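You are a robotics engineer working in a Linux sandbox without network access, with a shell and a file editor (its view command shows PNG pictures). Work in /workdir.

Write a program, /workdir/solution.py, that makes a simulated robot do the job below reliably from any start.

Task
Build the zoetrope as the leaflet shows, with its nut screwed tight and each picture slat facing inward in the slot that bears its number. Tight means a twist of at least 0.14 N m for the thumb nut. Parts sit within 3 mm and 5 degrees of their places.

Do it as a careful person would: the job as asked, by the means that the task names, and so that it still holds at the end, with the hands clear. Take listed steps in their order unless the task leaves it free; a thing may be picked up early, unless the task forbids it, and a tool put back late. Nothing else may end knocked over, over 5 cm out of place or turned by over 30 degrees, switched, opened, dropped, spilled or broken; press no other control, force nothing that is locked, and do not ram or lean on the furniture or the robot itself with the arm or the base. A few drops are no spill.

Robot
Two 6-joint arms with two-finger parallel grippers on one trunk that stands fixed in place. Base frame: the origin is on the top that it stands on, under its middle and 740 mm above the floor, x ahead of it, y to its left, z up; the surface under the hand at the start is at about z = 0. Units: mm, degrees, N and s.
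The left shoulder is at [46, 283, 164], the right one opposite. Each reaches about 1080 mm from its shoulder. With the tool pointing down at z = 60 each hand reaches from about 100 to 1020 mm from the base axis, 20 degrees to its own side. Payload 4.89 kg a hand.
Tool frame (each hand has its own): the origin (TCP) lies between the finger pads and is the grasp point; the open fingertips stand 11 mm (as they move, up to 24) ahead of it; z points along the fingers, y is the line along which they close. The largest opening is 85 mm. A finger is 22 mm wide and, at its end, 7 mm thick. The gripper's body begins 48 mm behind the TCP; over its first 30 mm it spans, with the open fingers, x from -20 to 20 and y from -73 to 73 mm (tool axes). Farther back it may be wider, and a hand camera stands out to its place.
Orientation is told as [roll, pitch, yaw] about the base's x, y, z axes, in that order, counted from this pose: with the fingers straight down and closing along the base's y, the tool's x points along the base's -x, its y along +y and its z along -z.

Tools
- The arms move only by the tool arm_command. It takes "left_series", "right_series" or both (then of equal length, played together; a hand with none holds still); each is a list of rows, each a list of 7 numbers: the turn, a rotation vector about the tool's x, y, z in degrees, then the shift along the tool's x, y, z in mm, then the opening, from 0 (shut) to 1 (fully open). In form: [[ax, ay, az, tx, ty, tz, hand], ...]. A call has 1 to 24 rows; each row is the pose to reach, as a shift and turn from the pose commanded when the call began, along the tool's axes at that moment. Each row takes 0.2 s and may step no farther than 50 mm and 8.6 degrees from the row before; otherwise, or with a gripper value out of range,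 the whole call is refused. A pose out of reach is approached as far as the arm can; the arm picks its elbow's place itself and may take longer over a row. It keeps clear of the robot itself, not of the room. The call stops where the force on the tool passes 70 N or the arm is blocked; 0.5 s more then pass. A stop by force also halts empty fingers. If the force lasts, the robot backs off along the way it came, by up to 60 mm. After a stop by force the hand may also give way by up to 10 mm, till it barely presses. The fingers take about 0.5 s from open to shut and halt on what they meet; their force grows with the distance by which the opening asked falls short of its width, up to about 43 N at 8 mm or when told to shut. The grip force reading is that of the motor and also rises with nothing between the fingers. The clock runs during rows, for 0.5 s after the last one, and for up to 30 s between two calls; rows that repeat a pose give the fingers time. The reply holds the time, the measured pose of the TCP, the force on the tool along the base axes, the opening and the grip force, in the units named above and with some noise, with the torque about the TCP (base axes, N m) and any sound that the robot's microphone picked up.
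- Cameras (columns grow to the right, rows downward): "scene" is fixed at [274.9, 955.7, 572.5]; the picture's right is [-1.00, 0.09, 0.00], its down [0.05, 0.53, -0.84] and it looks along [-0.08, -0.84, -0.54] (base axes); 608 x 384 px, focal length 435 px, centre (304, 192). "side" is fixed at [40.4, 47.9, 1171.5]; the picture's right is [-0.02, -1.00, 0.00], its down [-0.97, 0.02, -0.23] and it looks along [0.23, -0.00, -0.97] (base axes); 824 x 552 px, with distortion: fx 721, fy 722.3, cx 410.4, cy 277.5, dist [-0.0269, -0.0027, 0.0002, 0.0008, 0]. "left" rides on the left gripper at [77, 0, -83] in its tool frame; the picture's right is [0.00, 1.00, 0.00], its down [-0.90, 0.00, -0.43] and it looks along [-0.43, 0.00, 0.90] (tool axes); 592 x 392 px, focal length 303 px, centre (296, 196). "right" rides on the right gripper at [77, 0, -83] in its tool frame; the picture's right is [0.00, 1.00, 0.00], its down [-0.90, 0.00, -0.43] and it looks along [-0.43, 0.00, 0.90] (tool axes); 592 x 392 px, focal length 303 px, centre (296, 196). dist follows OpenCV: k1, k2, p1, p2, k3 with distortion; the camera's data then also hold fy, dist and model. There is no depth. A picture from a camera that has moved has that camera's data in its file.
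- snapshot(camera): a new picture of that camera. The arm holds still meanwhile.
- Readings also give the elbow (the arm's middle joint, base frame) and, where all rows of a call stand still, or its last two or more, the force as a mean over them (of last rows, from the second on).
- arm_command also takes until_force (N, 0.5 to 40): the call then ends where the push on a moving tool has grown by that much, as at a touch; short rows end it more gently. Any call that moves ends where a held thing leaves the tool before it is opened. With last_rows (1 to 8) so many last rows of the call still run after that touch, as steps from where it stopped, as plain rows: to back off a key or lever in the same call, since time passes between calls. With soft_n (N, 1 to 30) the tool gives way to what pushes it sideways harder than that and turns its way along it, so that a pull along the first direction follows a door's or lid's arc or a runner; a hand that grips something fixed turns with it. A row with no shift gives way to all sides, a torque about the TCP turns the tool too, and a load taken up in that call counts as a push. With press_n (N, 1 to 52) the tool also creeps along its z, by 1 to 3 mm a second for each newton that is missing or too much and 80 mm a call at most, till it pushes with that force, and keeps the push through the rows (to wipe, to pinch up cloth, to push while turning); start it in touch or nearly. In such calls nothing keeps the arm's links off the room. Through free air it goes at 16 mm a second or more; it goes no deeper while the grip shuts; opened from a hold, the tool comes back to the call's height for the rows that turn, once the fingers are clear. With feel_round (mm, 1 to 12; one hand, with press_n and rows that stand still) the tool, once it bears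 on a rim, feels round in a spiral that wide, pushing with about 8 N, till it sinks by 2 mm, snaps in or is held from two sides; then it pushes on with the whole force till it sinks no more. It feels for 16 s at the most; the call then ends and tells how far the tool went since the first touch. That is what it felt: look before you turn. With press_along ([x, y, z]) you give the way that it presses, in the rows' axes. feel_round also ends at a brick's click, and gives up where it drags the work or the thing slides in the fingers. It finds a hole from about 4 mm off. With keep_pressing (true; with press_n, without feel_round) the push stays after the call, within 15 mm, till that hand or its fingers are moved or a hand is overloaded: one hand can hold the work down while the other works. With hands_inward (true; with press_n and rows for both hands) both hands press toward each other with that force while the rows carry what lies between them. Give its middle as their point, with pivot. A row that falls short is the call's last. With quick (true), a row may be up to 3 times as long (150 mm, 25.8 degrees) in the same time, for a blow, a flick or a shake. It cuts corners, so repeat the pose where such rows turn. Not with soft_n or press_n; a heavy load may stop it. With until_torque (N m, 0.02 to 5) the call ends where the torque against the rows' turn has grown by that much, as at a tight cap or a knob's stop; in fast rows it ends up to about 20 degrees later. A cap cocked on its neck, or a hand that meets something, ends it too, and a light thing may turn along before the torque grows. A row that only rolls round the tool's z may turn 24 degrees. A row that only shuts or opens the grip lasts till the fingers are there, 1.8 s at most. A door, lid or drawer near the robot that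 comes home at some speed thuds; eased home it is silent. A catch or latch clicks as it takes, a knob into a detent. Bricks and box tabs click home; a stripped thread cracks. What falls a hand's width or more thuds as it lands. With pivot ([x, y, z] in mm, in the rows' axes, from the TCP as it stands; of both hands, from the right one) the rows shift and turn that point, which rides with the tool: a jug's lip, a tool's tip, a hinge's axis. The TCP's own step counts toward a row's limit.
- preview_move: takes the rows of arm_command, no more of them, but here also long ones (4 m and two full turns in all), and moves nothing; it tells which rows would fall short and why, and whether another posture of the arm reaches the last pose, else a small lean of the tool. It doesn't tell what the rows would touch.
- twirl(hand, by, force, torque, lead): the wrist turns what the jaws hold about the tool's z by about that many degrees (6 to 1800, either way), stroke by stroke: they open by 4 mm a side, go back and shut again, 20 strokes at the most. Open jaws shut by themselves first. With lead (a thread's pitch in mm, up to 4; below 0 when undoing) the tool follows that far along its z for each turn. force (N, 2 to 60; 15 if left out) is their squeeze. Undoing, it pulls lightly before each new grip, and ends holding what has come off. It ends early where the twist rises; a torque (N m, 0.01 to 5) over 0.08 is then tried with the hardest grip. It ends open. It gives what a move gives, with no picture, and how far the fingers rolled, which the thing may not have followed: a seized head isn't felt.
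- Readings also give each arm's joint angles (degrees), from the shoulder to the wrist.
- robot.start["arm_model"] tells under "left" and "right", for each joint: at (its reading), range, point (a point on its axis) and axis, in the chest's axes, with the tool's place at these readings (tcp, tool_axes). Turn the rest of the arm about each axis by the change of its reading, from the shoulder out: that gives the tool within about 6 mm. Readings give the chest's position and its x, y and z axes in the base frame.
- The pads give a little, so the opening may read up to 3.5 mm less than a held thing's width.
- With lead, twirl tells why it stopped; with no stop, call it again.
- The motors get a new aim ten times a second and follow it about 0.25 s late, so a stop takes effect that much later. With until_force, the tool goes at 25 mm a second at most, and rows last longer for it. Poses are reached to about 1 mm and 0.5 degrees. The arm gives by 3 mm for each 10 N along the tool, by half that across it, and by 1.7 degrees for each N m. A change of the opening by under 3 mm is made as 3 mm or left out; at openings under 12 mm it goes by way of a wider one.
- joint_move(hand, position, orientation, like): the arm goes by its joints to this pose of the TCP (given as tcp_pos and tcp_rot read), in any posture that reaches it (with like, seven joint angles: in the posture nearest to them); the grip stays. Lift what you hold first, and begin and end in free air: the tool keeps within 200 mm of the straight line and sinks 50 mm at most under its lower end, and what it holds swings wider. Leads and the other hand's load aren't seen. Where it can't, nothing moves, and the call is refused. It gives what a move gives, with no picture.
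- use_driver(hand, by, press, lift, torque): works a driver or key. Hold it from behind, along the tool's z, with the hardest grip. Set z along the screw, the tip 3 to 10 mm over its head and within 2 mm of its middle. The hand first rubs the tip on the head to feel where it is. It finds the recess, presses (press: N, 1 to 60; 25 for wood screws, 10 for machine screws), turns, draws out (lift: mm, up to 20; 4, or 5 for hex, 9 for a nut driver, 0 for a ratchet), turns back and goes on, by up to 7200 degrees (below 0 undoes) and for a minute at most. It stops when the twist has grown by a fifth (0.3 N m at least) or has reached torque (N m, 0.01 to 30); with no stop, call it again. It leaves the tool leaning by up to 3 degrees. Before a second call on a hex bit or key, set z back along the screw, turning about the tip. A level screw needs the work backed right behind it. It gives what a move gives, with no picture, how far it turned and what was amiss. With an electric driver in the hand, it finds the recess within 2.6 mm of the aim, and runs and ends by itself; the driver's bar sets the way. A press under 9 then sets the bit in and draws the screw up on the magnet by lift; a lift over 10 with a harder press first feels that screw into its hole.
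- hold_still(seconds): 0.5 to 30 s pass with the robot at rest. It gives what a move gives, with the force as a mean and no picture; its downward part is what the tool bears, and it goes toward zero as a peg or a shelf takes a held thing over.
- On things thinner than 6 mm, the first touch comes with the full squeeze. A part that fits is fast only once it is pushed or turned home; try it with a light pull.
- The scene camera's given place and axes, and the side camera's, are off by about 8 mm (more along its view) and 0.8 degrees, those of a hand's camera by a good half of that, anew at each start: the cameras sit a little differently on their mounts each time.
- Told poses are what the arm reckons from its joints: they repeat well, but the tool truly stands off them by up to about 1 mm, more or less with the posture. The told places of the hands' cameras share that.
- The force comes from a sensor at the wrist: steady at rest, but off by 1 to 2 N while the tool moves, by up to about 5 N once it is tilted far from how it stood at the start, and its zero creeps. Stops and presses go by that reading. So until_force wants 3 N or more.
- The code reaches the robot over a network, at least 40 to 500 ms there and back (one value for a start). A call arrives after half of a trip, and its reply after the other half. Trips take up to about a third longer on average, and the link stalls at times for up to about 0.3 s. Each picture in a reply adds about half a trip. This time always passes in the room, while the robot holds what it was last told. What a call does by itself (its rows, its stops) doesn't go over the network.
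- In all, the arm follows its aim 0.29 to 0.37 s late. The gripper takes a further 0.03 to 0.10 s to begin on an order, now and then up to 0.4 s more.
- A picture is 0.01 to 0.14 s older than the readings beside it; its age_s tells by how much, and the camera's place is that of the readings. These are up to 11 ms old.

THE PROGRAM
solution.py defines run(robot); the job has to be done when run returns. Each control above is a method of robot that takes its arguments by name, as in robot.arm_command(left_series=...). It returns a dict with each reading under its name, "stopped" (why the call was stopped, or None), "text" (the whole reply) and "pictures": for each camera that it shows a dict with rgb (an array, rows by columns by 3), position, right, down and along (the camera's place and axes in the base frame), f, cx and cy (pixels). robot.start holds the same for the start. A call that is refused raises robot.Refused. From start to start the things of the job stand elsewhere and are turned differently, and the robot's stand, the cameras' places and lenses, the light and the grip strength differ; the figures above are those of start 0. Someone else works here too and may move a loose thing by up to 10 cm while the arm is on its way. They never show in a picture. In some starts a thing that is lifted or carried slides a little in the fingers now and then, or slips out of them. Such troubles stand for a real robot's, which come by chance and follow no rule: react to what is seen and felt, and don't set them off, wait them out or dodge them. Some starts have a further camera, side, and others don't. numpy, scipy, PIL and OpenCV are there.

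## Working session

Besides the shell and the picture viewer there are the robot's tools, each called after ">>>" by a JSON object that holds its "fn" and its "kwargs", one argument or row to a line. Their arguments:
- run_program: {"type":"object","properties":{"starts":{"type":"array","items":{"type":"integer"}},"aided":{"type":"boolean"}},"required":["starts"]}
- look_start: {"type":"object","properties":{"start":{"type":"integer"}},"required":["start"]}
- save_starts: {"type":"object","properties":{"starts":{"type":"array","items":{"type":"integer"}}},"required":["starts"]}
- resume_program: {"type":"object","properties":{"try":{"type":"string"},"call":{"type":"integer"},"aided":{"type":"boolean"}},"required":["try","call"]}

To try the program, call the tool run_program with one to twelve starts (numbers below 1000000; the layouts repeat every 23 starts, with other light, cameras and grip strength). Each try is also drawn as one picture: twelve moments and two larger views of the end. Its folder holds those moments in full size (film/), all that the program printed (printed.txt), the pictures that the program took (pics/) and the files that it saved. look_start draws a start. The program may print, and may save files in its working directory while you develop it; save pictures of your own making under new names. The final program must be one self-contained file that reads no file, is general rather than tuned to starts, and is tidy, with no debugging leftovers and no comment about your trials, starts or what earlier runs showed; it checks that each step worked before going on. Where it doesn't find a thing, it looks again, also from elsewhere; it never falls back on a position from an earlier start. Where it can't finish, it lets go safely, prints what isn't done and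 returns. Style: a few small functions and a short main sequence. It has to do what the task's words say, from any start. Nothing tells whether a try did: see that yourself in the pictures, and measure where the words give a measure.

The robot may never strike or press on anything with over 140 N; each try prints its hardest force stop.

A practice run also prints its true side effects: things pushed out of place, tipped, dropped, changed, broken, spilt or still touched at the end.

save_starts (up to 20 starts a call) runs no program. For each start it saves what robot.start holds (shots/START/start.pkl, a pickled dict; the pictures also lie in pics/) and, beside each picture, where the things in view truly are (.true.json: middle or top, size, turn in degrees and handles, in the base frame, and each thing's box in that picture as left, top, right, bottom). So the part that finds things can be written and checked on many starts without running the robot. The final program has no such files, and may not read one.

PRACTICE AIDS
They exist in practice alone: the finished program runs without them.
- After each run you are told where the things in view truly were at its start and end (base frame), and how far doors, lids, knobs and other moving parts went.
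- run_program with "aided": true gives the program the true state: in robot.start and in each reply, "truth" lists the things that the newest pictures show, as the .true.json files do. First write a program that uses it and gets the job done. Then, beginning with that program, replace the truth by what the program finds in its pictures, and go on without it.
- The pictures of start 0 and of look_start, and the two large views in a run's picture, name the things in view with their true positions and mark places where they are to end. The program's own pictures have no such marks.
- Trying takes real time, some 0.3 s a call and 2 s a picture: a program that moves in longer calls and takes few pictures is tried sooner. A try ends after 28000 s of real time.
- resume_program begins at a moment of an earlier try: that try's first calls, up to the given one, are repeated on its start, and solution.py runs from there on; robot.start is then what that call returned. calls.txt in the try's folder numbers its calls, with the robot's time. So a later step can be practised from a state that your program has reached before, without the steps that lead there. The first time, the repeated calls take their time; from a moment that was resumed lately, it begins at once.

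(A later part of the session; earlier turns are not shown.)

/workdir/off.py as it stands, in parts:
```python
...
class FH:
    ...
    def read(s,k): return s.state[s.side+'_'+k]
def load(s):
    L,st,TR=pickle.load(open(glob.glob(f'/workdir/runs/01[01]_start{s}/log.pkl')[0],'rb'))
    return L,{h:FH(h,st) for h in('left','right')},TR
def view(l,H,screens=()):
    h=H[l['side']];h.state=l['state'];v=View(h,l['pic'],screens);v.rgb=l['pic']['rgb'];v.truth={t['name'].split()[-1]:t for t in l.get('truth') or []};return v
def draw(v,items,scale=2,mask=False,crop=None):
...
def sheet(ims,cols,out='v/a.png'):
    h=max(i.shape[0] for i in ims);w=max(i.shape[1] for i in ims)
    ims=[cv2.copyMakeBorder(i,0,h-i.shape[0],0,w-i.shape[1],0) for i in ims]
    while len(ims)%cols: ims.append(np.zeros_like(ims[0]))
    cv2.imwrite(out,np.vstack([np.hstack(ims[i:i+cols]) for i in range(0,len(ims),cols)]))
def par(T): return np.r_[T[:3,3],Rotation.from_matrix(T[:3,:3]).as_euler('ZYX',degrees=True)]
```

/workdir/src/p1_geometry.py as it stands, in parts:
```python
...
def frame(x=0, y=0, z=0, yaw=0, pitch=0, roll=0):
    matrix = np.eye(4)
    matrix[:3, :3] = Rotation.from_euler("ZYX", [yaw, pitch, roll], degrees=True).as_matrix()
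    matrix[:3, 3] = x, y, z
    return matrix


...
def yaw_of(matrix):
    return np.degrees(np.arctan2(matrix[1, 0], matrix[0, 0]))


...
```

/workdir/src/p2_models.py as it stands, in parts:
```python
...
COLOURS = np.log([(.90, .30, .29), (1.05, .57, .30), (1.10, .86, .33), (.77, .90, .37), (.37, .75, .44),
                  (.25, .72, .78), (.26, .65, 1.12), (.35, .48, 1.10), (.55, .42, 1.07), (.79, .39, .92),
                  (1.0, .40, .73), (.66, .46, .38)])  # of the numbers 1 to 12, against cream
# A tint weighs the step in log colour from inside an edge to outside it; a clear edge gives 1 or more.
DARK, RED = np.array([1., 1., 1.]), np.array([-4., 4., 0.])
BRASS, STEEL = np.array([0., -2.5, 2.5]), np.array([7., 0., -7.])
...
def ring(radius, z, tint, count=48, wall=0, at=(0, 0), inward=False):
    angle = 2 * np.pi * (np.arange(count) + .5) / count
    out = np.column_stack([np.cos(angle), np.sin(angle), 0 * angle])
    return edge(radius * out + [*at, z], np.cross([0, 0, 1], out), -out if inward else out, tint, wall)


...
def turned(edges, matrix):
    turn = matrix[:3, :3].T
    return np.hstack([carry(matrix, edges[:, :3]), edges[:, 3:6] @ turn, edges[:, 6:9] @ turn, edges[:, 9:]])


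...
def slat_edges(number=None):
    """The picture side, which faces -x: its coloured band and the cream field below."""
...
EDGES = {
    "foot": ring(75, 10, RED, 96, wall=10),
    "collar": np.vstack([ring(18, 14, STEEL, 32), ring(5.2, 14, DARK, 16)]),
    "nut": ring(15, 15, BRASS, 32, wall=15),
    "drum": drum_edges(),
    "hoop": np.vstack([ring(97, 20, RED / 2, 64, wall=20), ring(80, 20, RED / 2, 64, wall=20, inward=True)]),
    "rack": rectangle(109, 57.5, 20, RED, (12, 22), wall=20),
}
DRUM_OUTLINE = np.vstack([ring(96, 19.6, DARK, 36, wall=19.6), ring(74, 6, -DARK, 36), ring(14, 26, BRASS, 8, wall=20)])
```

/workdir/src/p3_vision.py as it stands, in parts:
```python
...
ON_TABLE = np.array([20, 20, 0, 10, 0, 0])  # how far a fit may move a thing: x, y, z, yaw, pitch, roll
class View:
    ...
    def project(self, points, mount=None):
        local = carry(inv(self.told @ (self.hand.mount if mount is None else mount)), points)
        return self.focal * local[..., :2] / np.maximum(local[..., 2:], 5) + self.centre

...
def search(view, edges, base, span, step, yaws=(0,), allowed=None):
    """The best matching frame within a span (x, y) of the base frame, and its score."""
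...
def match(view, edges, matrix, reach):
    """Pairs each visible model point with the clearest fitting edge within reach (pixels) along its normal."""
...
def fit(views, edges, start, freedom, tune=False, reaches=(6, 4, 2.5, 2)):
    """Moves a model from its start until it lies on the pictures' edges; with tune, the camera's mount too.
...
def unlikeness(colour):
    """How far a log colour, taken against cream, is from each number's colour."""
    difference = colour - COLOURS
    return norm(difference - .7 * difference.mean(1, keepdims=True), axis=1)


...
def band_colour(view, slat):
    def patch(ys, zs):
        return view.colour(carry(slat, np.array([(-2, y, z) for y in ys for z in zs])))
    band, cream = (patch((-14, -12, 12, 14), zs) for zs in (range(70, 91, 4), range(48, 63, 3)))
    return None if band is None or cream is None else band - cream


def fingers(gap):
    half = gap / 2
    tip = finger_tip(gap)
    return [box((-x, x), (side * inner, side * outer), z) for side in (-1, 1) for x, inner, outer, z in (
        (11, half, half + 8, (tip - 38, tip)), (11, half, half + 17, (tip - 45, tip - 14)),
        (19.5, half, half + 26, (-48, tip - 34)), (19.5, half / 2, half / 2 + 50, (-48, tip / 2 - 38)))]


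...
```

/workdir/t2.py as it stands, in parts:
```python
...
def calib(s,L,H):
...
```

View /workdir/v/a.png

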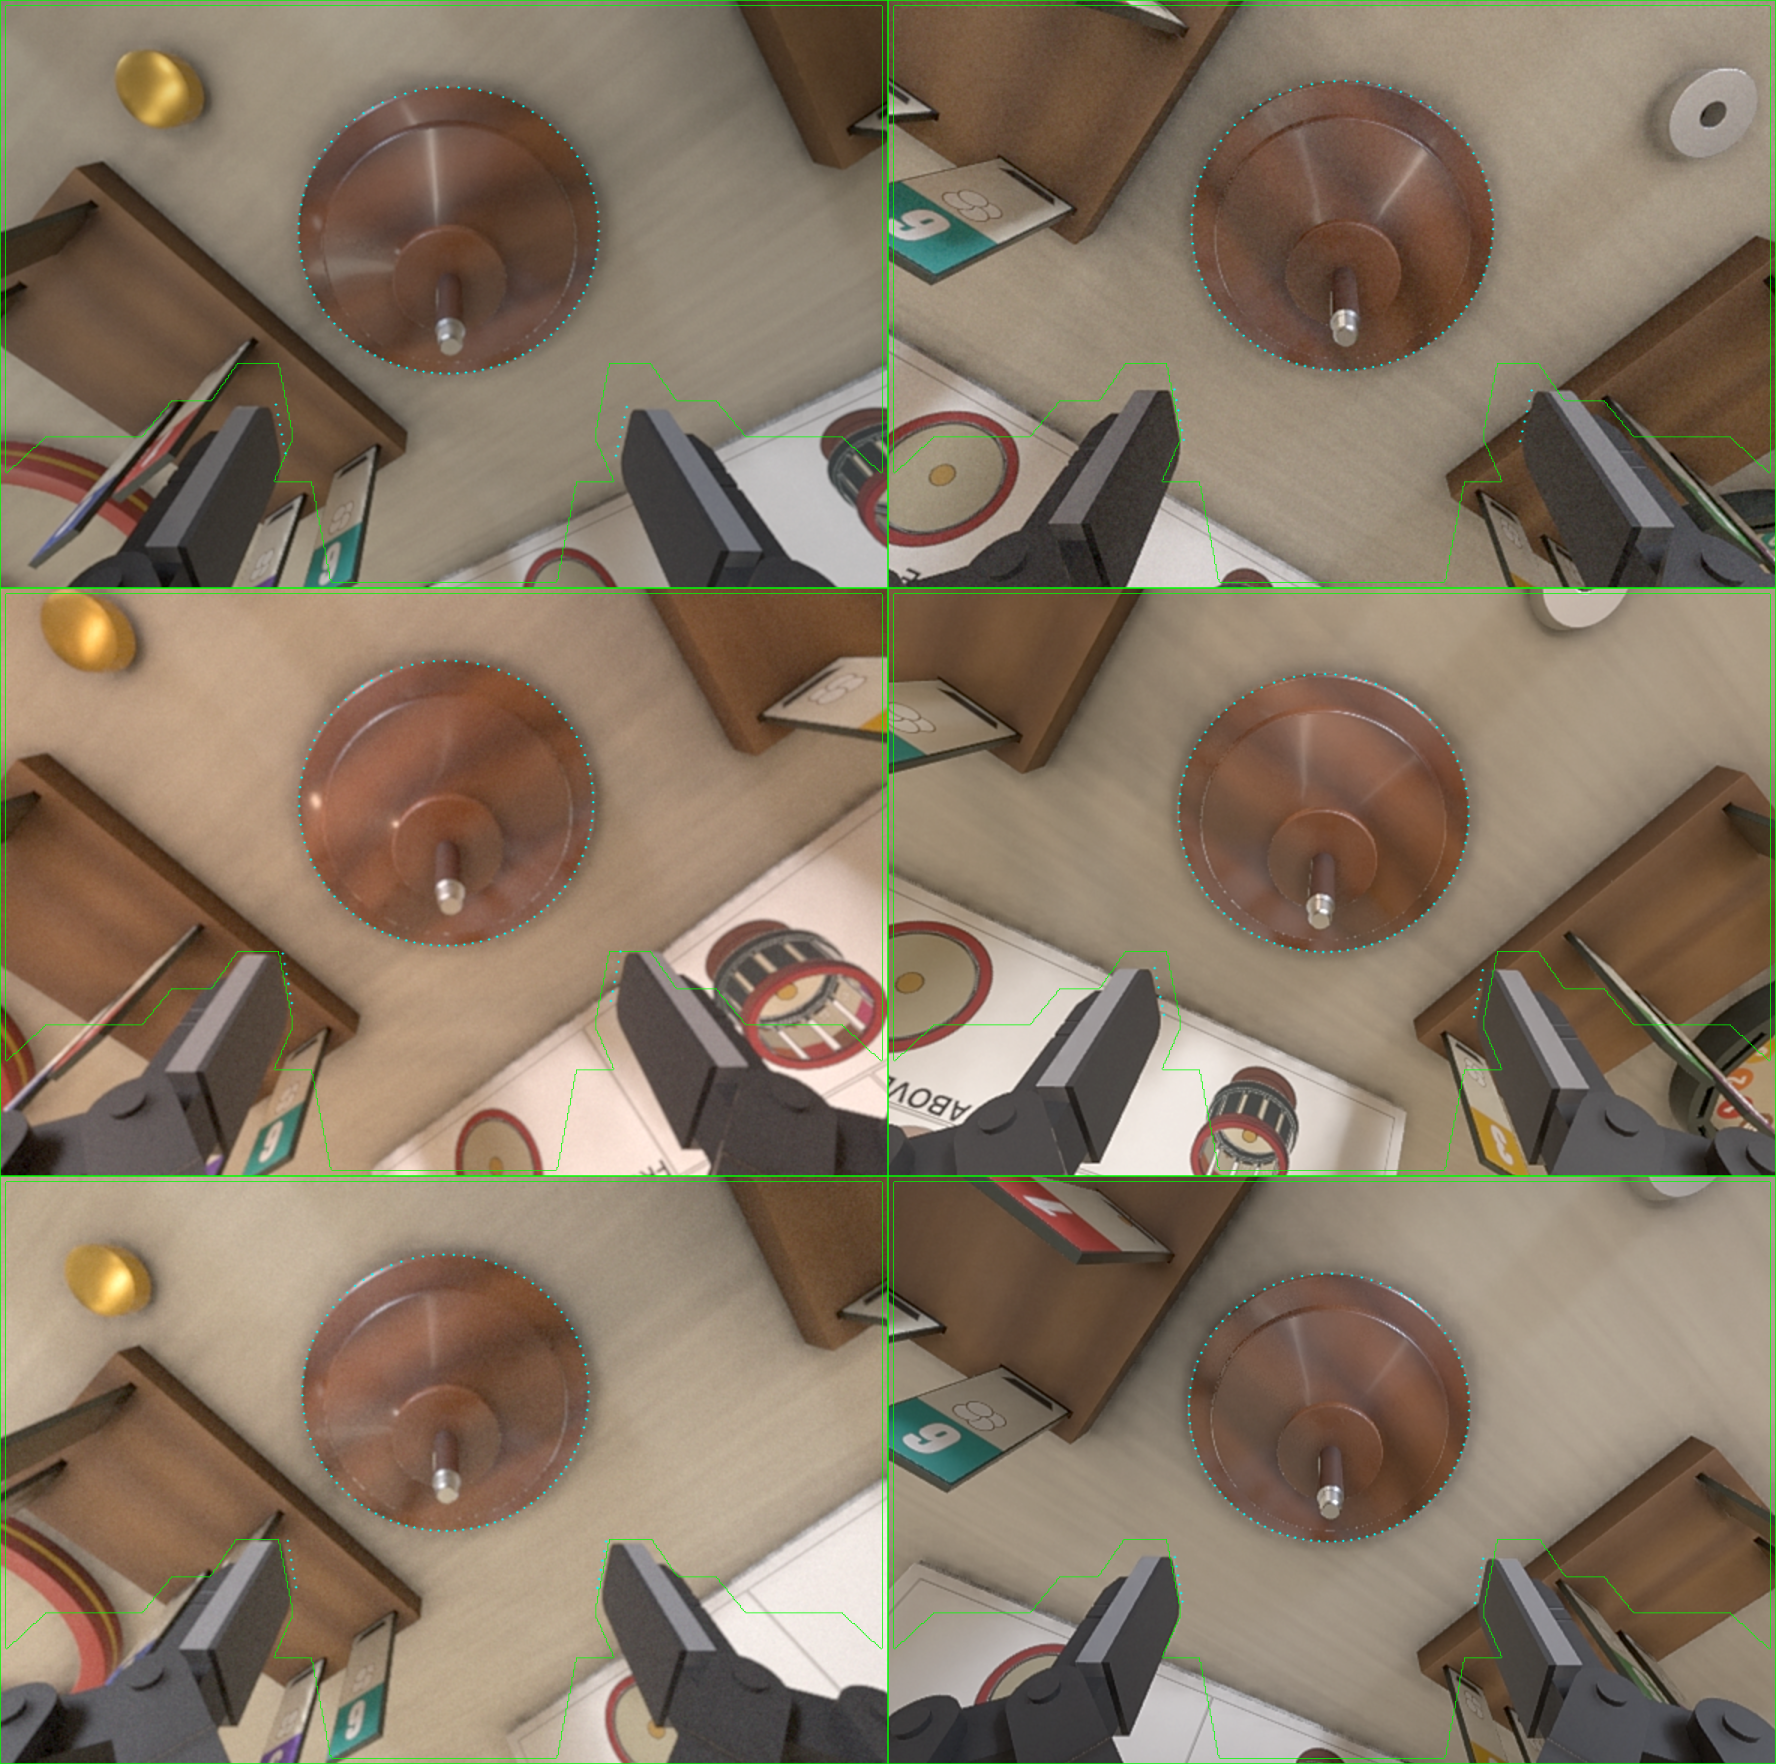

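```bash
cd /workdir && cat > t3.py <<'E'
from off import *
from t2 import calib
import matplotlib
E
cat > t3.py <<'E'
from off import *
from t2 import calib
from scipy.optimize import least_squares
data=[]
for s in range(12):
    if s==9: continue
    L,H,TR=load(s)
    for side,vs,T,sup,tr in calib(s,L,H):
        obs=[]
        for v in vs:
            P,q,n,_=match(v,EDGES['foot'],T,4);obs.append((v,P,q,n))
        data.append((H[side],T,obs))
def res(g,x,d,parts=False):
    h,T,obs=d;out=[]
    for v,P,q,n in obs:
        low=P[:,2]<5;P=P.copy();P[:,:2]*=(np.where(low,g[1],g[0])/75)[:,None];P[:,2]=np.where(low,0,g[2])
        u=v.project(P+[T[0,3]+x[0],T[1,3]+x[1],0],h.mount@frame(*x[2:8]));u=(u-v.centre)*(1+g[4]+(x[8] if len(x)>8 else 0))+v.centre
        out.append(((u-q)*n).sum(1)+g[3])
    return out if parts else np.concatenate(out)
g=np.array([75,75,10,0,0.]);X=[np.zeros(8) for d in data]
from scipy.sparse import lil_matrix
def allres(p,fg):
    gg=g.copy();gg[fg]=p[:len(fg)];return np.concatenate([res(gg,p[len(fg)+8*i:][:8],d) for i,d in enumerate(data)])
for fg in([2],[0,1,2],[0,1,2,3],[0,1,2,3,4]):
    ns=[len(res(g,X[0],d)) for d in data];S=lil_matrix((sum(ns),len(fg)+8*len(data)));S[:,:len(fg)]=1;k=0
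    for i,n in enumerate(ns): S[k:k+n,len(fg)+8*i:len(fg)+8*i+8]=1;k+=n
    r=least_squares(allres,np.r_[g[fg],np.zeros(8*len(data))],args=(fg,),loss='cauchy',f_scale=.4,jac_sparsity=S,x_scale='jac',max_nfev=25)
    print(fg,r.x[:len(fg)].round(4).tolist(),'med',np.median(np.abs(r.fun)).round(3),'mean change',r.x[len(fg):].reshape(-1,8).mean(0))
gg=r.x[:5];A=[]
for i,d in enumerate(data):
    for k,((v,P,q,n),e) in enumerate(zip(d[2],res(gg,r.x[5+8*i:][:8],d,True))):
        w=P+[*d[1][:2,3],0];to=v.eye()-w;o=P[:,:2]/75;A+=list(zip(np.degrees(np.arctan2((to[:,:2]*o).sum(1),to[:,2])),e,[k]*len(e)))
A=np.array(A)
for a in range(-45,40,7):
    m=(A[:,0]>a)&(A[:,0]<a+7);print(a,[f'{np.median(A[m&(A[:,2]<3 if z else A[:,2]>2),1]):.2f}' if (m&(A[:,2]<3 if z else A[:,2]>2)).any() else '' for z in(1,0)],m.sum())
E
export OMP_NUM_THREADS=1 OPENBLAS_NUM_THREADS=1; time python3 t3.py
```

```text
[2] [9.7761] med 0.245 mean change [ 0.01  0.   -0.   -0.06  0.17 -0.01  0.    0.01]
[0, 1, 2] [74.6273, 73.136, 10.1438] med 0.216 mean change [ 0.03  0.01  0.01 -0.    0.95 -0.01  0.    0.01]
[0, 1, 2, 3] [74.9523, 73.9792, 10.4238, -0.5802] med 0.199 mean change [ 0.05  0.01  0.01 -0.    1.21 -0.01  0.    0.03]
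[0, 1, 2, 3, 4] [75.1308, 74.1744, 10.0638, -0.6996, 0.0026] med 0.195 mean change [ 0.04  0.01  0.01 -0.08  0.65 -0.01  0.    0.04]
-45 ['', ''] 0
-38 ['-0.06', '-0.09'] 2081
-31 ['0.03', '0.04'] 1561
-24 ['0.12', '0.10'] 1202
-17 ['0.17', '0.08'] 1134
-10 ['0.09', '0.04'] 1302
-3 ['-0.41', '-0.21'] 1648
4 ['-0.97', '0.21'] 461
11 ['', '0.41'] 621
18 ['', ''] 0
25 ['', ''] 0
32 ['', ''] 0
39 ['', ''] 0
real	0m11.994s
user	0m11.510s
sys	0m0.464s
```

```bash
cd /workdir && cat > t3.py <<'E'
from off import *
from t2 import calib
from scipy.optimize import least_squares
from scipy.sparse import lil_matrix
base=[]
for s in range(12):
    if s==9: continue
    L,H,TR=load(s)
    for side,vs,T,sup,tr in calib(s,L,H): base.append((H[side],T,vs))
def res(g,x,d,parts=False):
    h,T,obs=d;out=[]
    for v,P,q,n in obs:
        low=P[:,2]<5;P=P.copy();P[:,:2]*=(np.where(low,g[1],g[0])/75)[:,None];P[:,2]=np.where(low,0,g[2])
        u=v.project(P+[T[0,3]+x[0],T[1,3]+x[1],0],h.mount@frame(*x[2:8]))
        out.append(((u-q)*n).sum(1)+g[3])
    return out if parts else np.concatenate(out)
for tint in([0,2,0],[-2,3,0],[-1,1.5,1]):
    data=[(h,T,[(v,*match(v,ring(75,10,np.array(tint,float),96,wall=10),T,3)[:3]) for v in vs]) for h,T,vs in base]
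    g=np.array([75,75,10,0,0.])
    def allres(p,fg):
        gg=g.copy();gg[fg]=p[:len(fg)];return np.concatenate([res(gg,p[len(fg)+8*i:][:8],d) for i,d in enumerate(data)])
    for fg in([0,1,2],[0,1,2,3]):
        ns=[len(res(g,np.zeros(8),d)) for d in data];S=lil_matrix((sum(ns),len(fg)+8*len(data)));S[:,:len(fg)]=1;k=0
        for i,n in enumerate(ns): S[k:k+n,len(fg)+8*i:len(fg)+8*i+8]=1;k+=n
        r=least_squares(allres,np.r_[g[fg],np.zeros(8*len(data))],args=(fg,),loss='cauchy',f_scale=.4,jac_sparsity=S,x_scale='jac',max_nfev=25)
        print(tint,fg,r.x[:len(fg)].round(3).tolist(),sum(ns),'med',np.median(np.abs(r.fun)).round(3),'mean change',r.x[len(fg):].reshape(-1,8).mean(0),'start0',par(data[0][0].mount@frame(*r.x[len(fg)+2:][:6])))
    gg=r.x[:4];A=[]
    for i,d in enumerate(data):
        for k,((v,P,q,n),e) in enumerate(zip(d[2],res(gg,r.x[4+8*i:][:8],d,True))):
            w=P+[*d[1][:2,3],0];to=v.eye()-w;o=P[:,:2]/75;A+=list(zip(np.degrees(np.arctan2((to[:,:2]*o).sum(1),to[:,2])),e,[k]*len(e)))
    A=np.array(A)
    print([(a,[round(float(np.median(A[m&(A[:,2]<3 if z else A[:,2]>2),1])),2) for z in(1,0) if (m&(A[:,2]<3 if z else A[:,2]>2)).any()]) for a in range(-36,16,4) for m in[(A[:,0]>a)&(A[:,0]<a+4)]])
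E
export OMP_NUM_THREADS=1 OPENBLAS_NUM_THREADS=1; time python3 t3.py
```

```text
[0, 2, 0] [0, 1, 2] [74.598, 73.41, 10.278] 9579 med 0.213 mean change [-0.03  0.04  0.02 -0.05  1.15 -0.01  0.    0.02] start0 [-1.36 -5.45  5.92 -0.3  -0.27  0.04]
[0, 2, 0] [0, 1, 2, 3] [74.817, 73.865, 10.309, -0.293] 9579 med 0.211 mean change [-0.01  0.04  0.02 -0.07  1.24 -0.    0.    0.03] start0 [-1.33 -5.45  5.98 -0.3  -0.27  0.05]
[(-36, [-0.09, -0.17]), (-32, [-0.03, -0.05]), (-28, [0.05, 0.04]), (-24, [0.12, 0.03]), (-20, [0.16, 0.06]), (-16, [0.24, 0.06]), (-12, [0.2, 0.02]), (-8, [0.13, -0.01]), (-4, [-0.12, -0.05]), (0, [-1.28, -0.36]), (4, [-0.76, 0.1]), (8, [0.17]), (12, [0.38])]
[-2, 3, 0] [0, 1, 2] [74.605, 73.307, 10.247] 9928 med 0.211 mean change [-0.02  0.02  0.01 -0.02  1.04 -0.01  0.    0.01] start0 [-1.33 -5.41  5.7  -0.33 -0.27  0.04]
[-2, 3, 0] [0, 1, 2, 3] [74.863, 73.921, 10.183, -0.385] 9928 med 0.204 mean change [-0.    0.02  0.01 -0.08  1.31 -0.    0.    0.03] start0 [-1.39 -5.45  5.94 -0.32 -0.26  0.05]
[(-36, [-0.09, -0.17]), (-32, [-0.03, -0.05]), (-28, [0.04, 0.03]), (-24, [0.1, 0.07]), (-20, [0.13, 0.08]), (-16, [0.21, 0.07]), (-12, [0.16, 0.04]), (-8, [0.12, 0.02]), (-4, [-0.1, -0.03]), (0, [-1.28, -0.34]), (4, [-0.78, 0.11]), (8, [0.27]), (12, [0.41])]
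[-1, 1.5, 1] [0, 1, 2] [74.594, 73.358, 10.148] 9812 med 0.213 mean change [-0.03  0.01  0.02 -0.06  1.12 -0.01  0.    0.02] start0 [-1.35 -5.46  5.83 -0.32 -0.26  0.04]
[-1, 1.5, 1] [0, 1, 2, 3] [74.812, 73.861, 10.333, -0.348] 9812 med 0.208 mean change [-0.02  0.01  0.02 -0.06  1.21 -0.    0.    0.02] start0 [-1.29 -5.47  5.87 -0.31 -0.27  0.04]
[(-36, [-0.09, -0.18]), (-32, [-0.02, -0.05]), (-28, [0.06, 0.05]), (-24, [0.11, 0.04]), (-20, [0.14, 0.07]), (-16, [0.22, 0.06]), (-12, [0.17, 0.02]), (-8, [0.13, 0.02]), (-4, [-0.09, -0.02]), (0, [-1.28, -0.35]), (4, [-0.83, 0.11]), (8, [0.25]), (12, [0.39])]
real	0m15.612s
user	0m15.062s
sys	0m0.512s
```

```bash
cd /workdir && sed -i 's/P\[:,:2\]\*=(np.where(low,g\[1\],g\[0\])\/75)\[:,None\];P\[:,2\]=np.where(low,0,g\[2\])/P[:,:2]*=g[0]\/75;P[:,2]=np.where(low,g[1],g[2])/; s/g=np.array(\[75,75,10,0,0.\])/g=np.array([75,3,10,0,0.])/; s/for tint in(.*):/for tint in([-2,3,0],):/' t3.py && export OMP_NUM_THREADS=1 OPENBLAS_NUM_THREADS=1; python3 t3.py
```

```text
[-2, 3, 0] [0, 1, 2] [74.639, 7.879, 10.596] 9928 med 0.2 mean change [-0.06  0.01  0.01  0.03  0.66 -0.01  0.   -0.  ] start0 [-1.32 -5.35  5.35 -0.33 -0.27  0.02]
[-2, 3, 0] [0, 1, 2, 3] [74.829, 7.354, 10.508, -0.225] 9928 med 0.198 mean change [-0.06  0.    0.01 -0.    0.7  -0.01  0.    0.  ] start0 [-1.33 -5.4   5.36 -0.32 -0.27  0.03]
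[(-36, [-0.1, -0.19]), (-32, [-0.03, -0.06]), (-28, [0.02, 0.05]), (-24, [0.1, 0.09]), (-20, [0.12, 0.14]), (-16, [0.2, 0.13]), (-12, [0.14, 0.13]), (-8, [0.08, 0.11]), (-4, [-0.13, 0.09]), (0, [-0.09, 0.39]), (4, [-0.34, 0.42]), (8, [0.19]), (12, [-0.11])]
```

```bash
cd /workdir && sed -i 's/"foot": ring(75, 10, RED, 96, wall=10),/"foot": ring(74.7, 10.5, BROWN, 96, wall=3),/; s/DARK, RED = np.array(\[1., 1., 1.\]), np.array(\[-4., 4., 0.\])/DARK, BROWN, RED = np.array([1., 1., 1.]), np.array([-3., 3.7, 0.]), np.array([-2., 2., 0.])/; s/RED \/ 2/RED/g; s/"rack": rectangle(109, 57.5, 20, RED,/"rack": rectangle(109, 57.5, 20, BROWN,/' src/p2_models.py && cat > t4.py <<'E'
from off import *
from t2 import calib
ims=[];E=[];marg=[]
for s in range(12):
    L,H,TR=load(s);list(calib(s,L,H))
    x0=170 if s in(0,1,6,9) else 220;slats=[];cols=[]
    for k,side in enumerate(H):
        v=[view(l,H) for l in L if l['tag']=='survey'][k];t=time.time()
        sc,T=search(v,EDGES['rack'],frame(290,(270,-110)[k]),(150,150),6,range(-20,21,5))
        T,sup=fit([v],EDGES['rack'],T,ON_TABLE)
        tr=np.array([x0+95,(248,-128)[k]+x0-170]);print(s,side[0],f'{sc:.2f} {sup:.2f}',par(T)[[0,1,3]]-[*tr,0],f'{time.time()-t:.1f}s',end=' ')
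        A,B,S1,S2=[view(l,H) for l in L if l['side']==side and l['tag'] in('rackA','rackB','slat')];items=[[],[]]
        for dx in(-95,0,95):
            for dy in(-32,32):
                v=A if dx<0 else B;S=T@frame(dx,dy,5)
                c=band_colour(v,S);n=unlikeness(c).argmin()+1;cols.append(c)
                S,sup=fit([v],slat_edges(n),S,np.array([5,5,0,3,0,0]));e=S[:2,3]-tr-[dx,dy];E.append([0,dx,*e,yaw_of(S),sup]);print(n,end=' ');items[dx>=0].append((slat_edges(n),S))
                u=np.sort(unlikeness(c));marg.append((u[0],u[1]-u[0],n))
                for j,(w,d) in enumerate(((S1,(0,-32*(1-2*k))),(S2,(95,32*(1-2*k))))):
                    if d==(dx,dy):
                        Q,sup=fit([w],slat_edges(n),S,np.array([5,5,0,3,0,0]));E.append([1+j,dx,*(Q[:2,3]-tr-[dx,dy]),yaw_of(Q),sup])
                        if s==2: ims.append(draw(w,[(slat_edges(n),Q)],mask=True,scale=1.5))
        if s==2 and k: ims+=[draw(A,items[0],1.5),draw(B,items[1],1.5)]
        print('   ',end='')
    C=np.array([unlikeness(c) for c in cols]);print(linear_sum_assignment(C)[1]+1)
E=np.array(E)
for j,dx in((0,-95),(0,0),(0,95),(1,0),(2,95)):
    m=(E[:,0]==j)&(E[:,1]==dx);print(j,dx,E[m,2:].mean(0),E[m,2:].std(0),E[m,5].min())
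marg=np.array(marg);print([(n,marg[marg[:,2]==n,0].max().round(2),marg[marg[:,2]==n,1].min().round(2)) for n in range(1,13)])
sheet(ims,2)
E
export OMP_NUM_THREADS=1 OPENBLAS_NUM_THREADS=1; python3 t4.py | sed 's/np.float64//g'
```

```text
0 l 0.83 0.84 [1.14 0.98 0.2 ] 0.3s 2 7 5 10 3 12    0 r 0.86 0.88 [ 0.97  0.21 -0.11] 0.3s 11 4 8 1 9 6    [ 2  7  5 10  3 12 11  4  8  1  9  6]
1 l 0.79 0.85 [ 1.14 -0.21 -0.06] 0.3s 2 7 5 10 3 12    1 r 0.82 0.85 [ 1.41 -1.33  0.11] 0.3s 11 4 8 1 9 6    [ 2  7  5 10  3 12 11  4  8  1  9  6]
2 l 0.80 0.76 [-17.35  -0.04   0.2 ] 0.3s 12 9 9 9 12 9    2 r 0.83 0.85 [ 0.87 -0.3   0.21] 0.3s 11 4 8 1 9 6    [12  5  7 10  2  3 11  4  8  1  9  6]
3 l 0.81 0.82 [1.55 0.6  0.05] 0.2s 2 7 5 10 3 12    3 r 0.85 0.87 [ 1.59 -0.37  0.19] 0.3s 11 4 8 1 9 6    [ 2  7  5 10  3 12 11  4  8  1  9  6]
4 l 0.81 0.79 [-17.53  -0.04   0.18] 0.3s 12 9 9 9 12 12    4 r 0.84 0.87 [1.04 0.2  0.03] 0.3s 11 4 8 1 9 6    [12 10  7  5  3  2 11  4  8  1  9  6]
5 l 0.74 0.78 [-17.23  -0.84  -0.03] 0.3s 12 9 9 9 12 12    5 r 0.86 0.85 [ 0.91 -1.    0.1 ] 0.3s 11 4 8 1 9 6    [12  7  5 10  2  3 11  4  8  1  9  6]
6 l 0.81 0.81 [0.44 0.46 0.11] 0.3s 2 7 5 10 3 12    6 r 0.83 0.87 [ 0.45  0.06 -0.04] 0.3s 11 4 8 1 9 6    [ 2  7  5 10  3 12 11  4  8  1  9  6]
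7 l 0.82 0.79 [ 1.01  1.17 -0.1 ] 0.3s 2 7 5 10 3 12    7 r 0.85 0.87 [0.71 0.82 0.06] 0.3s 11 4 8 1 9 6    [ 2  7  5 10  3 12 11  4  8  1  9  6]
8 l 0.86 0.84 [ 1.57  0.76 -0.  ] 0.3s 2 6 5 10 3 12    8 r 0.82 0.85 [0.18 0.49 0.04] 0.3s 11 4 8 1 9 6    [ 2  7  5 10  3 12 11  4  8  1  9  6]
9 l 0.84 0.84 [-0.02  1.53 -0.17] 0.3s 2 7 5 10 3 12    9 r 0.86 0.85 [ 0.72  0.52 -0.09] 0.3s 11 4 8 1 9 6    [ 2  7  5 10  3 12 11  4  8  1  9  6]
10 l 0.80 0.71 [-17.74  -0.05   0.2 ] 0.3s 9 9 9 9 12 12    10 r 0.88 0.85 [ 1.33 -0.36  0.12] 0.3s 11 4 8 1 9 6    [ 7 10  3  5 12  2 11  4  8  1  9  6]
11 l 0.80 0.85 [ 0.52 -0.04  0.21] 0.3s 2 7 5 10 3 12    11 r 0.85 0.87 [-0.29 -0.23  0.  ] 0.3s 11 4 8 1 9 6    [ 2  7  5 10  3 12 11  4  8  1  9  6]
0 -95 [-2.39  0.2   0.02  0.6 ] [6.6  0.81 0.94 0.24] 0.016666666666666666
0 0 [-2.28  0.21  0.01  0.59] [6.26 0.58 0.47 0.22] 0.05
0 95 [-1.73  0.2  -0.07  0.6 ] [7.92 0.91 0.73 0.19] 0.13333333333333333
1 0 [-2.19  0.65  0.06  0.62] [5.78 0.76 0.89 0.28] 0.0
2 95 [-3.17  0.18  0.24  0.59] [7.98 1.45 0.86 0.27] 0.0
[(1, (0.22), (0.26)), (2, (0.14), (0.19)), (3, (0.33), (0.15)), (4, (0.13), (0.14)), (5, (0.08), (0.53)), (6, (0.24), (0.01)), (7, (0.24), (0.02)), (8, (0.11), (0.28)), (9, (0.86), (0.01)), (10, (0.13), (0.14)), (11, (0.1), (0.27)), (12, (0.72), (0.02))]
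```

View /workdir/v/a.png

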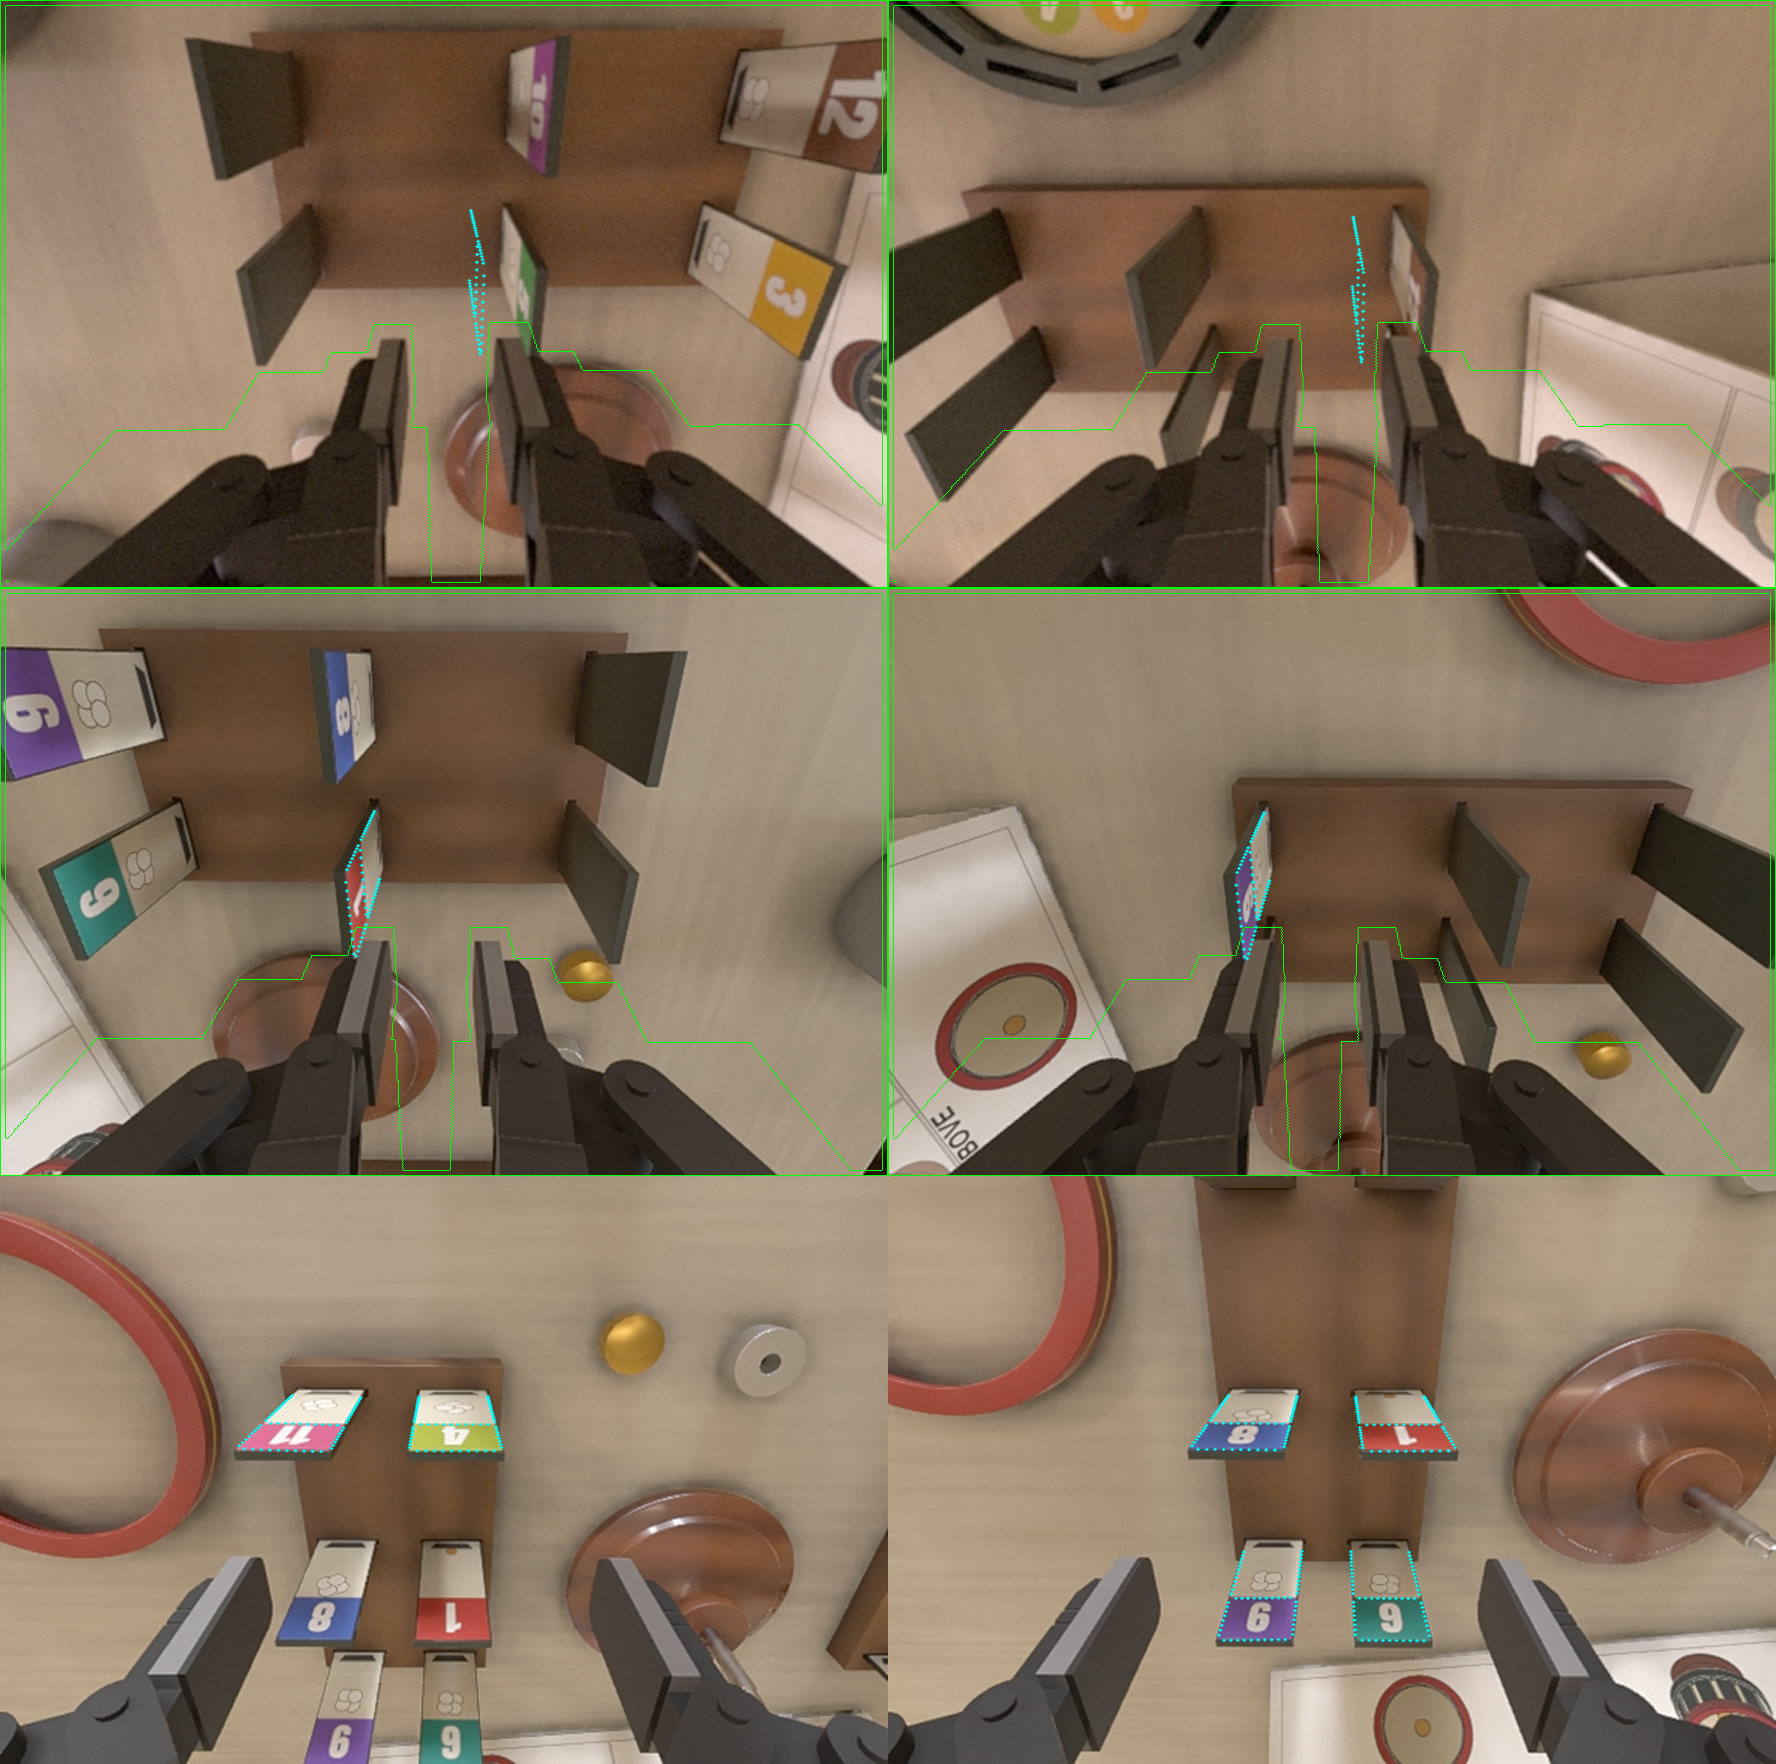

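```bash
cd /workdir && python3 - <<'E'
import re
s=open('src/p3_vision.py').read()
s=s.replace("""(11, half, half + 8, (tip - 38, tip)), (11, half, half + 17, (tip - 45, tip - 14)),
        (19.5, half, half + 26, (-48, tip - 34)), (19.5, half / 2, half / 2 + 50, (-48, tip / 2 - 38)))]""","""(11, half, half + 8, (tip - 38, tip)), (11, half, half + 15, (tip - 45, tip - 18)),
        (18, half, half + 24, (-48, tip - 38)), (18, half, half / 2 + 48, (-48, tip / 2 - 44)))]""")
open('src/p3_vision.py','w').write(s)
s=open('src/p2_models.py').read()
s=s.replace("DRUM_OUTLINE =","RACK_SLOTS = [frame(x, y, 5) for x in (-95, 0, 95) for y in (-32, 32)]\nRACK_FRONT = np.vstack([EDGES[\"rack\"]] + [turned(slat_edges()[::2], place) for place in RACK_SLOTS])\nDRUM_OUTLINE =")
open('src/p2_models.py','w').write(s)
s=open('t4.py').read()
s=s.replace("        T,sup=fit([v],EDGES['rack'],T,ON_TABLE)\n","        A,B,S1,S2=[view(l,H) for l in L if l['side']==side and l['tag'] in('rackA','rackB','slat')]\n        sc,T=search(A,RACK_FRONT,T,(30,10),2,(-3,-1.5,0,1.5,3));T,sup=fit([A,B],RACK_FRONT,T,ON_TABLE)\n")
s=s.replace("v=A if dx<0 else B;","v=A if dx<1 else B;").replace("    C=np.array","    ALL.append(np.array(cols)[np.argsort([2,7,5,10,3,12,11,4,8,1,9,6])]);C=np.array").replace("ims=[];","ims=[];ALL=[];")
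s+="ALL=np.array(ALL);print(np.c_[ALL.mean(0)-COLOURS,ALL.std(0)])\n"
open('t4.py','w').write(s)
E
export OMP_NUM_THREADS=1 OPENBLAS_NUM_THREADS=1; python3 t4.py | sed 's/np.float64//g'
```

```text
0 l 0.50 0.53 [0.13 0.38 0.09] 0.5s 2 7 5 10 3 12    0 r 0.57 0.53 [0.94 0.01 0.06] 0.4s 11 4 8 1 9 6    [ 2  7  5 10  3 12 11  4  8  1  9  6]
1 l 0.53 0.51 [ 0.32 -0.1  -0.06] 0.5s 2 7 5 10 3 12    1 r 0.50 0.53 [ 1.48 -0.56  0.19] 0.5s 11 4 8 1 9 6    [ 2  7  5 10  3 12 11  4  8  1  9  6]
2 l 0.54 0.49 [ 0.56 -0.31  0.05] 0.5s 2 7 5 10 3 12    2 r 0.55 0.52 [0.67 0.06 0.17] 0.4s 11 4 8 1 9 6    [ 2  7  5 10  3 12 11  4  8  1  9  6]
3 l 0.51 0.49 [ 0.6   0.34 -0.04] 0.4s 2 7 5 10 3 12    3 r 0.56 0.62 [ 0.65 -0.36  0.03] 0.4s 11 4 8 1 9 6    [ 2  7  5 10  3 12 11  4  8  1  9  6]
4 l 0.51 0.54 [0.34 0.32 0.  ] 0.5s 2 7 5 10 3 12    4 r 0.51 0.46 [0.71 0.31 0.01] 0.4s 11 4 8 1 9 6    [ 2  7  5 10  3 12 11  4  8  1  9  6]
5 l 0.41 0.42 [ 0.11 -0.69 -0.01] 0.4s 2 7 5 10 3 12    5 r 0.52 0.50 [ 0.15 -0.19  0.05] 0.5s 11 4 8 1 9 6    [ 2  7  5 10  3 12 11  4  8  1  9  6]
6 l 0.52 0.54 [0.39 0.1  0.05] 0.5s 2 7 5 10 3 12    6 r 0.56 0.51 [ 0.63 -0.06  0.1 ] 0.4s 11 4 8 1 9 6    [ 2  7  5 10  3 12 11  4  8  1  9  6]
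7 l 0.53 0.50 [ 0.95  0.6  -0.07] 0.5s 2 7 5 10 3 12    7 r 0.56 0.60 [ 0.86  0.79 -0.02] 0.4s 11 4 8 1 9 6    [ 2  7  5 10  3 12 11  4  8  1  9  6]
8 l 0.57 0.53 [0.87 0.58 0.01] 0.4s 2 6 5 10 3 12    8 r 0.54 0.52 [0.84 0.87 0.02] 0.5s 11 4 8 1 9 6    [ 2  7  5 10  3 12 11  4  8  1  9  6]
9 l 0.51 0.52 [ 0.06  0.99 -0.05] 0.4s 2 7 5 10 3 12    9 r 0.58 0.55 [ 0.69  0.6  -0.09] 0.4s 11 4 8 1 9 6    [ 2  7  5 10  3 12 11  4  8  1  9  6]
10 l 0.48 0.44 [0.5  0.24 0.12] 0.4s 2 7 5 10 3 12    10 r 0.53 0.50 [ 0.62  0.35 -0.01] 0.4s 11 4 8 1 9 6    [ 2  7  5 10  3 12 11  4  8  1  9  6]
11 l 0.50 0.46 [0.74 0.78 0.1 ] 0.5s 2 7 5 10 3 12    11 r 0.50 0.60 [0.17 0.33 0.01] 0.4s 11 4 8 1 9 6    [ 2  7  5 10  3 12 11  4  8  1  9  6]
0 -95 [0.48 0.19 0.17 0.69] [0.41 0.62 1.14 0.06] 0.43333333333333335
0 0 [1.67 0.26 0.04 0.73] [0.55 0.54 0.6  0.05] 0.5535714285714286
0 95 [ 1.75  0.26 -0.09  0.67] [0.46 0.62 0.78 0.08] 0.4166666666666667
1 0 [0.4  0.59 0.22 0.71] [0.38 0.99 1.44 0.11] 0.44
2 95 [0.32 0.38 0.08 0.69] [0.4  1.21 0.95 0.06] 0.5849056603773585
[(1, (0.21), (0.29)), (2, (0.15), (0.17)), (3, (0.37), (0.15)), (4, (0.13), (0.14)), (5, (0.09), (0.54)), (6, (0.23), (0.0)), (7, (0.21), (0.05)), (8, (0.08), (0.3)), (9, (0.09), (0.27)), (10, (0.11), (0.18)), (11, (0.1), (0.27)), (12, (0.11), (0.36))]
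[[ 0.17  0.21  0.27  0.07  0.08  0.09]
 [-0.17 -0.16 -0.2   0.06  0.07  0.06]
 [-0.11 -0.12 -0.42  0.06  0.06  0.08]
 [-0.05 -0.08 -0.15  0.04  0.03  0.06]
 [-0.06 -0.08 -0.1   0.06  0.07  0.08]
 [ 0.06  0.13  0.17  0.08  0.07  0.08]
 [-0.1  -0.22 -0.33  0.04  0.03  0.02]
 [-0.07 -0.02 -0.04  0.05  0.06  0.07]
 [-0.02 -0.06 -0.06  0.05  0.06  0.07]
 [-0.1  -0.16 -0.15  0.03  0.03  0.04]
 [-0.12 -0.07 -0.16  0.02  0.02  0.02]
 [-0.05 -0.05 -0.06  0.04  0.06  0.09]]
```

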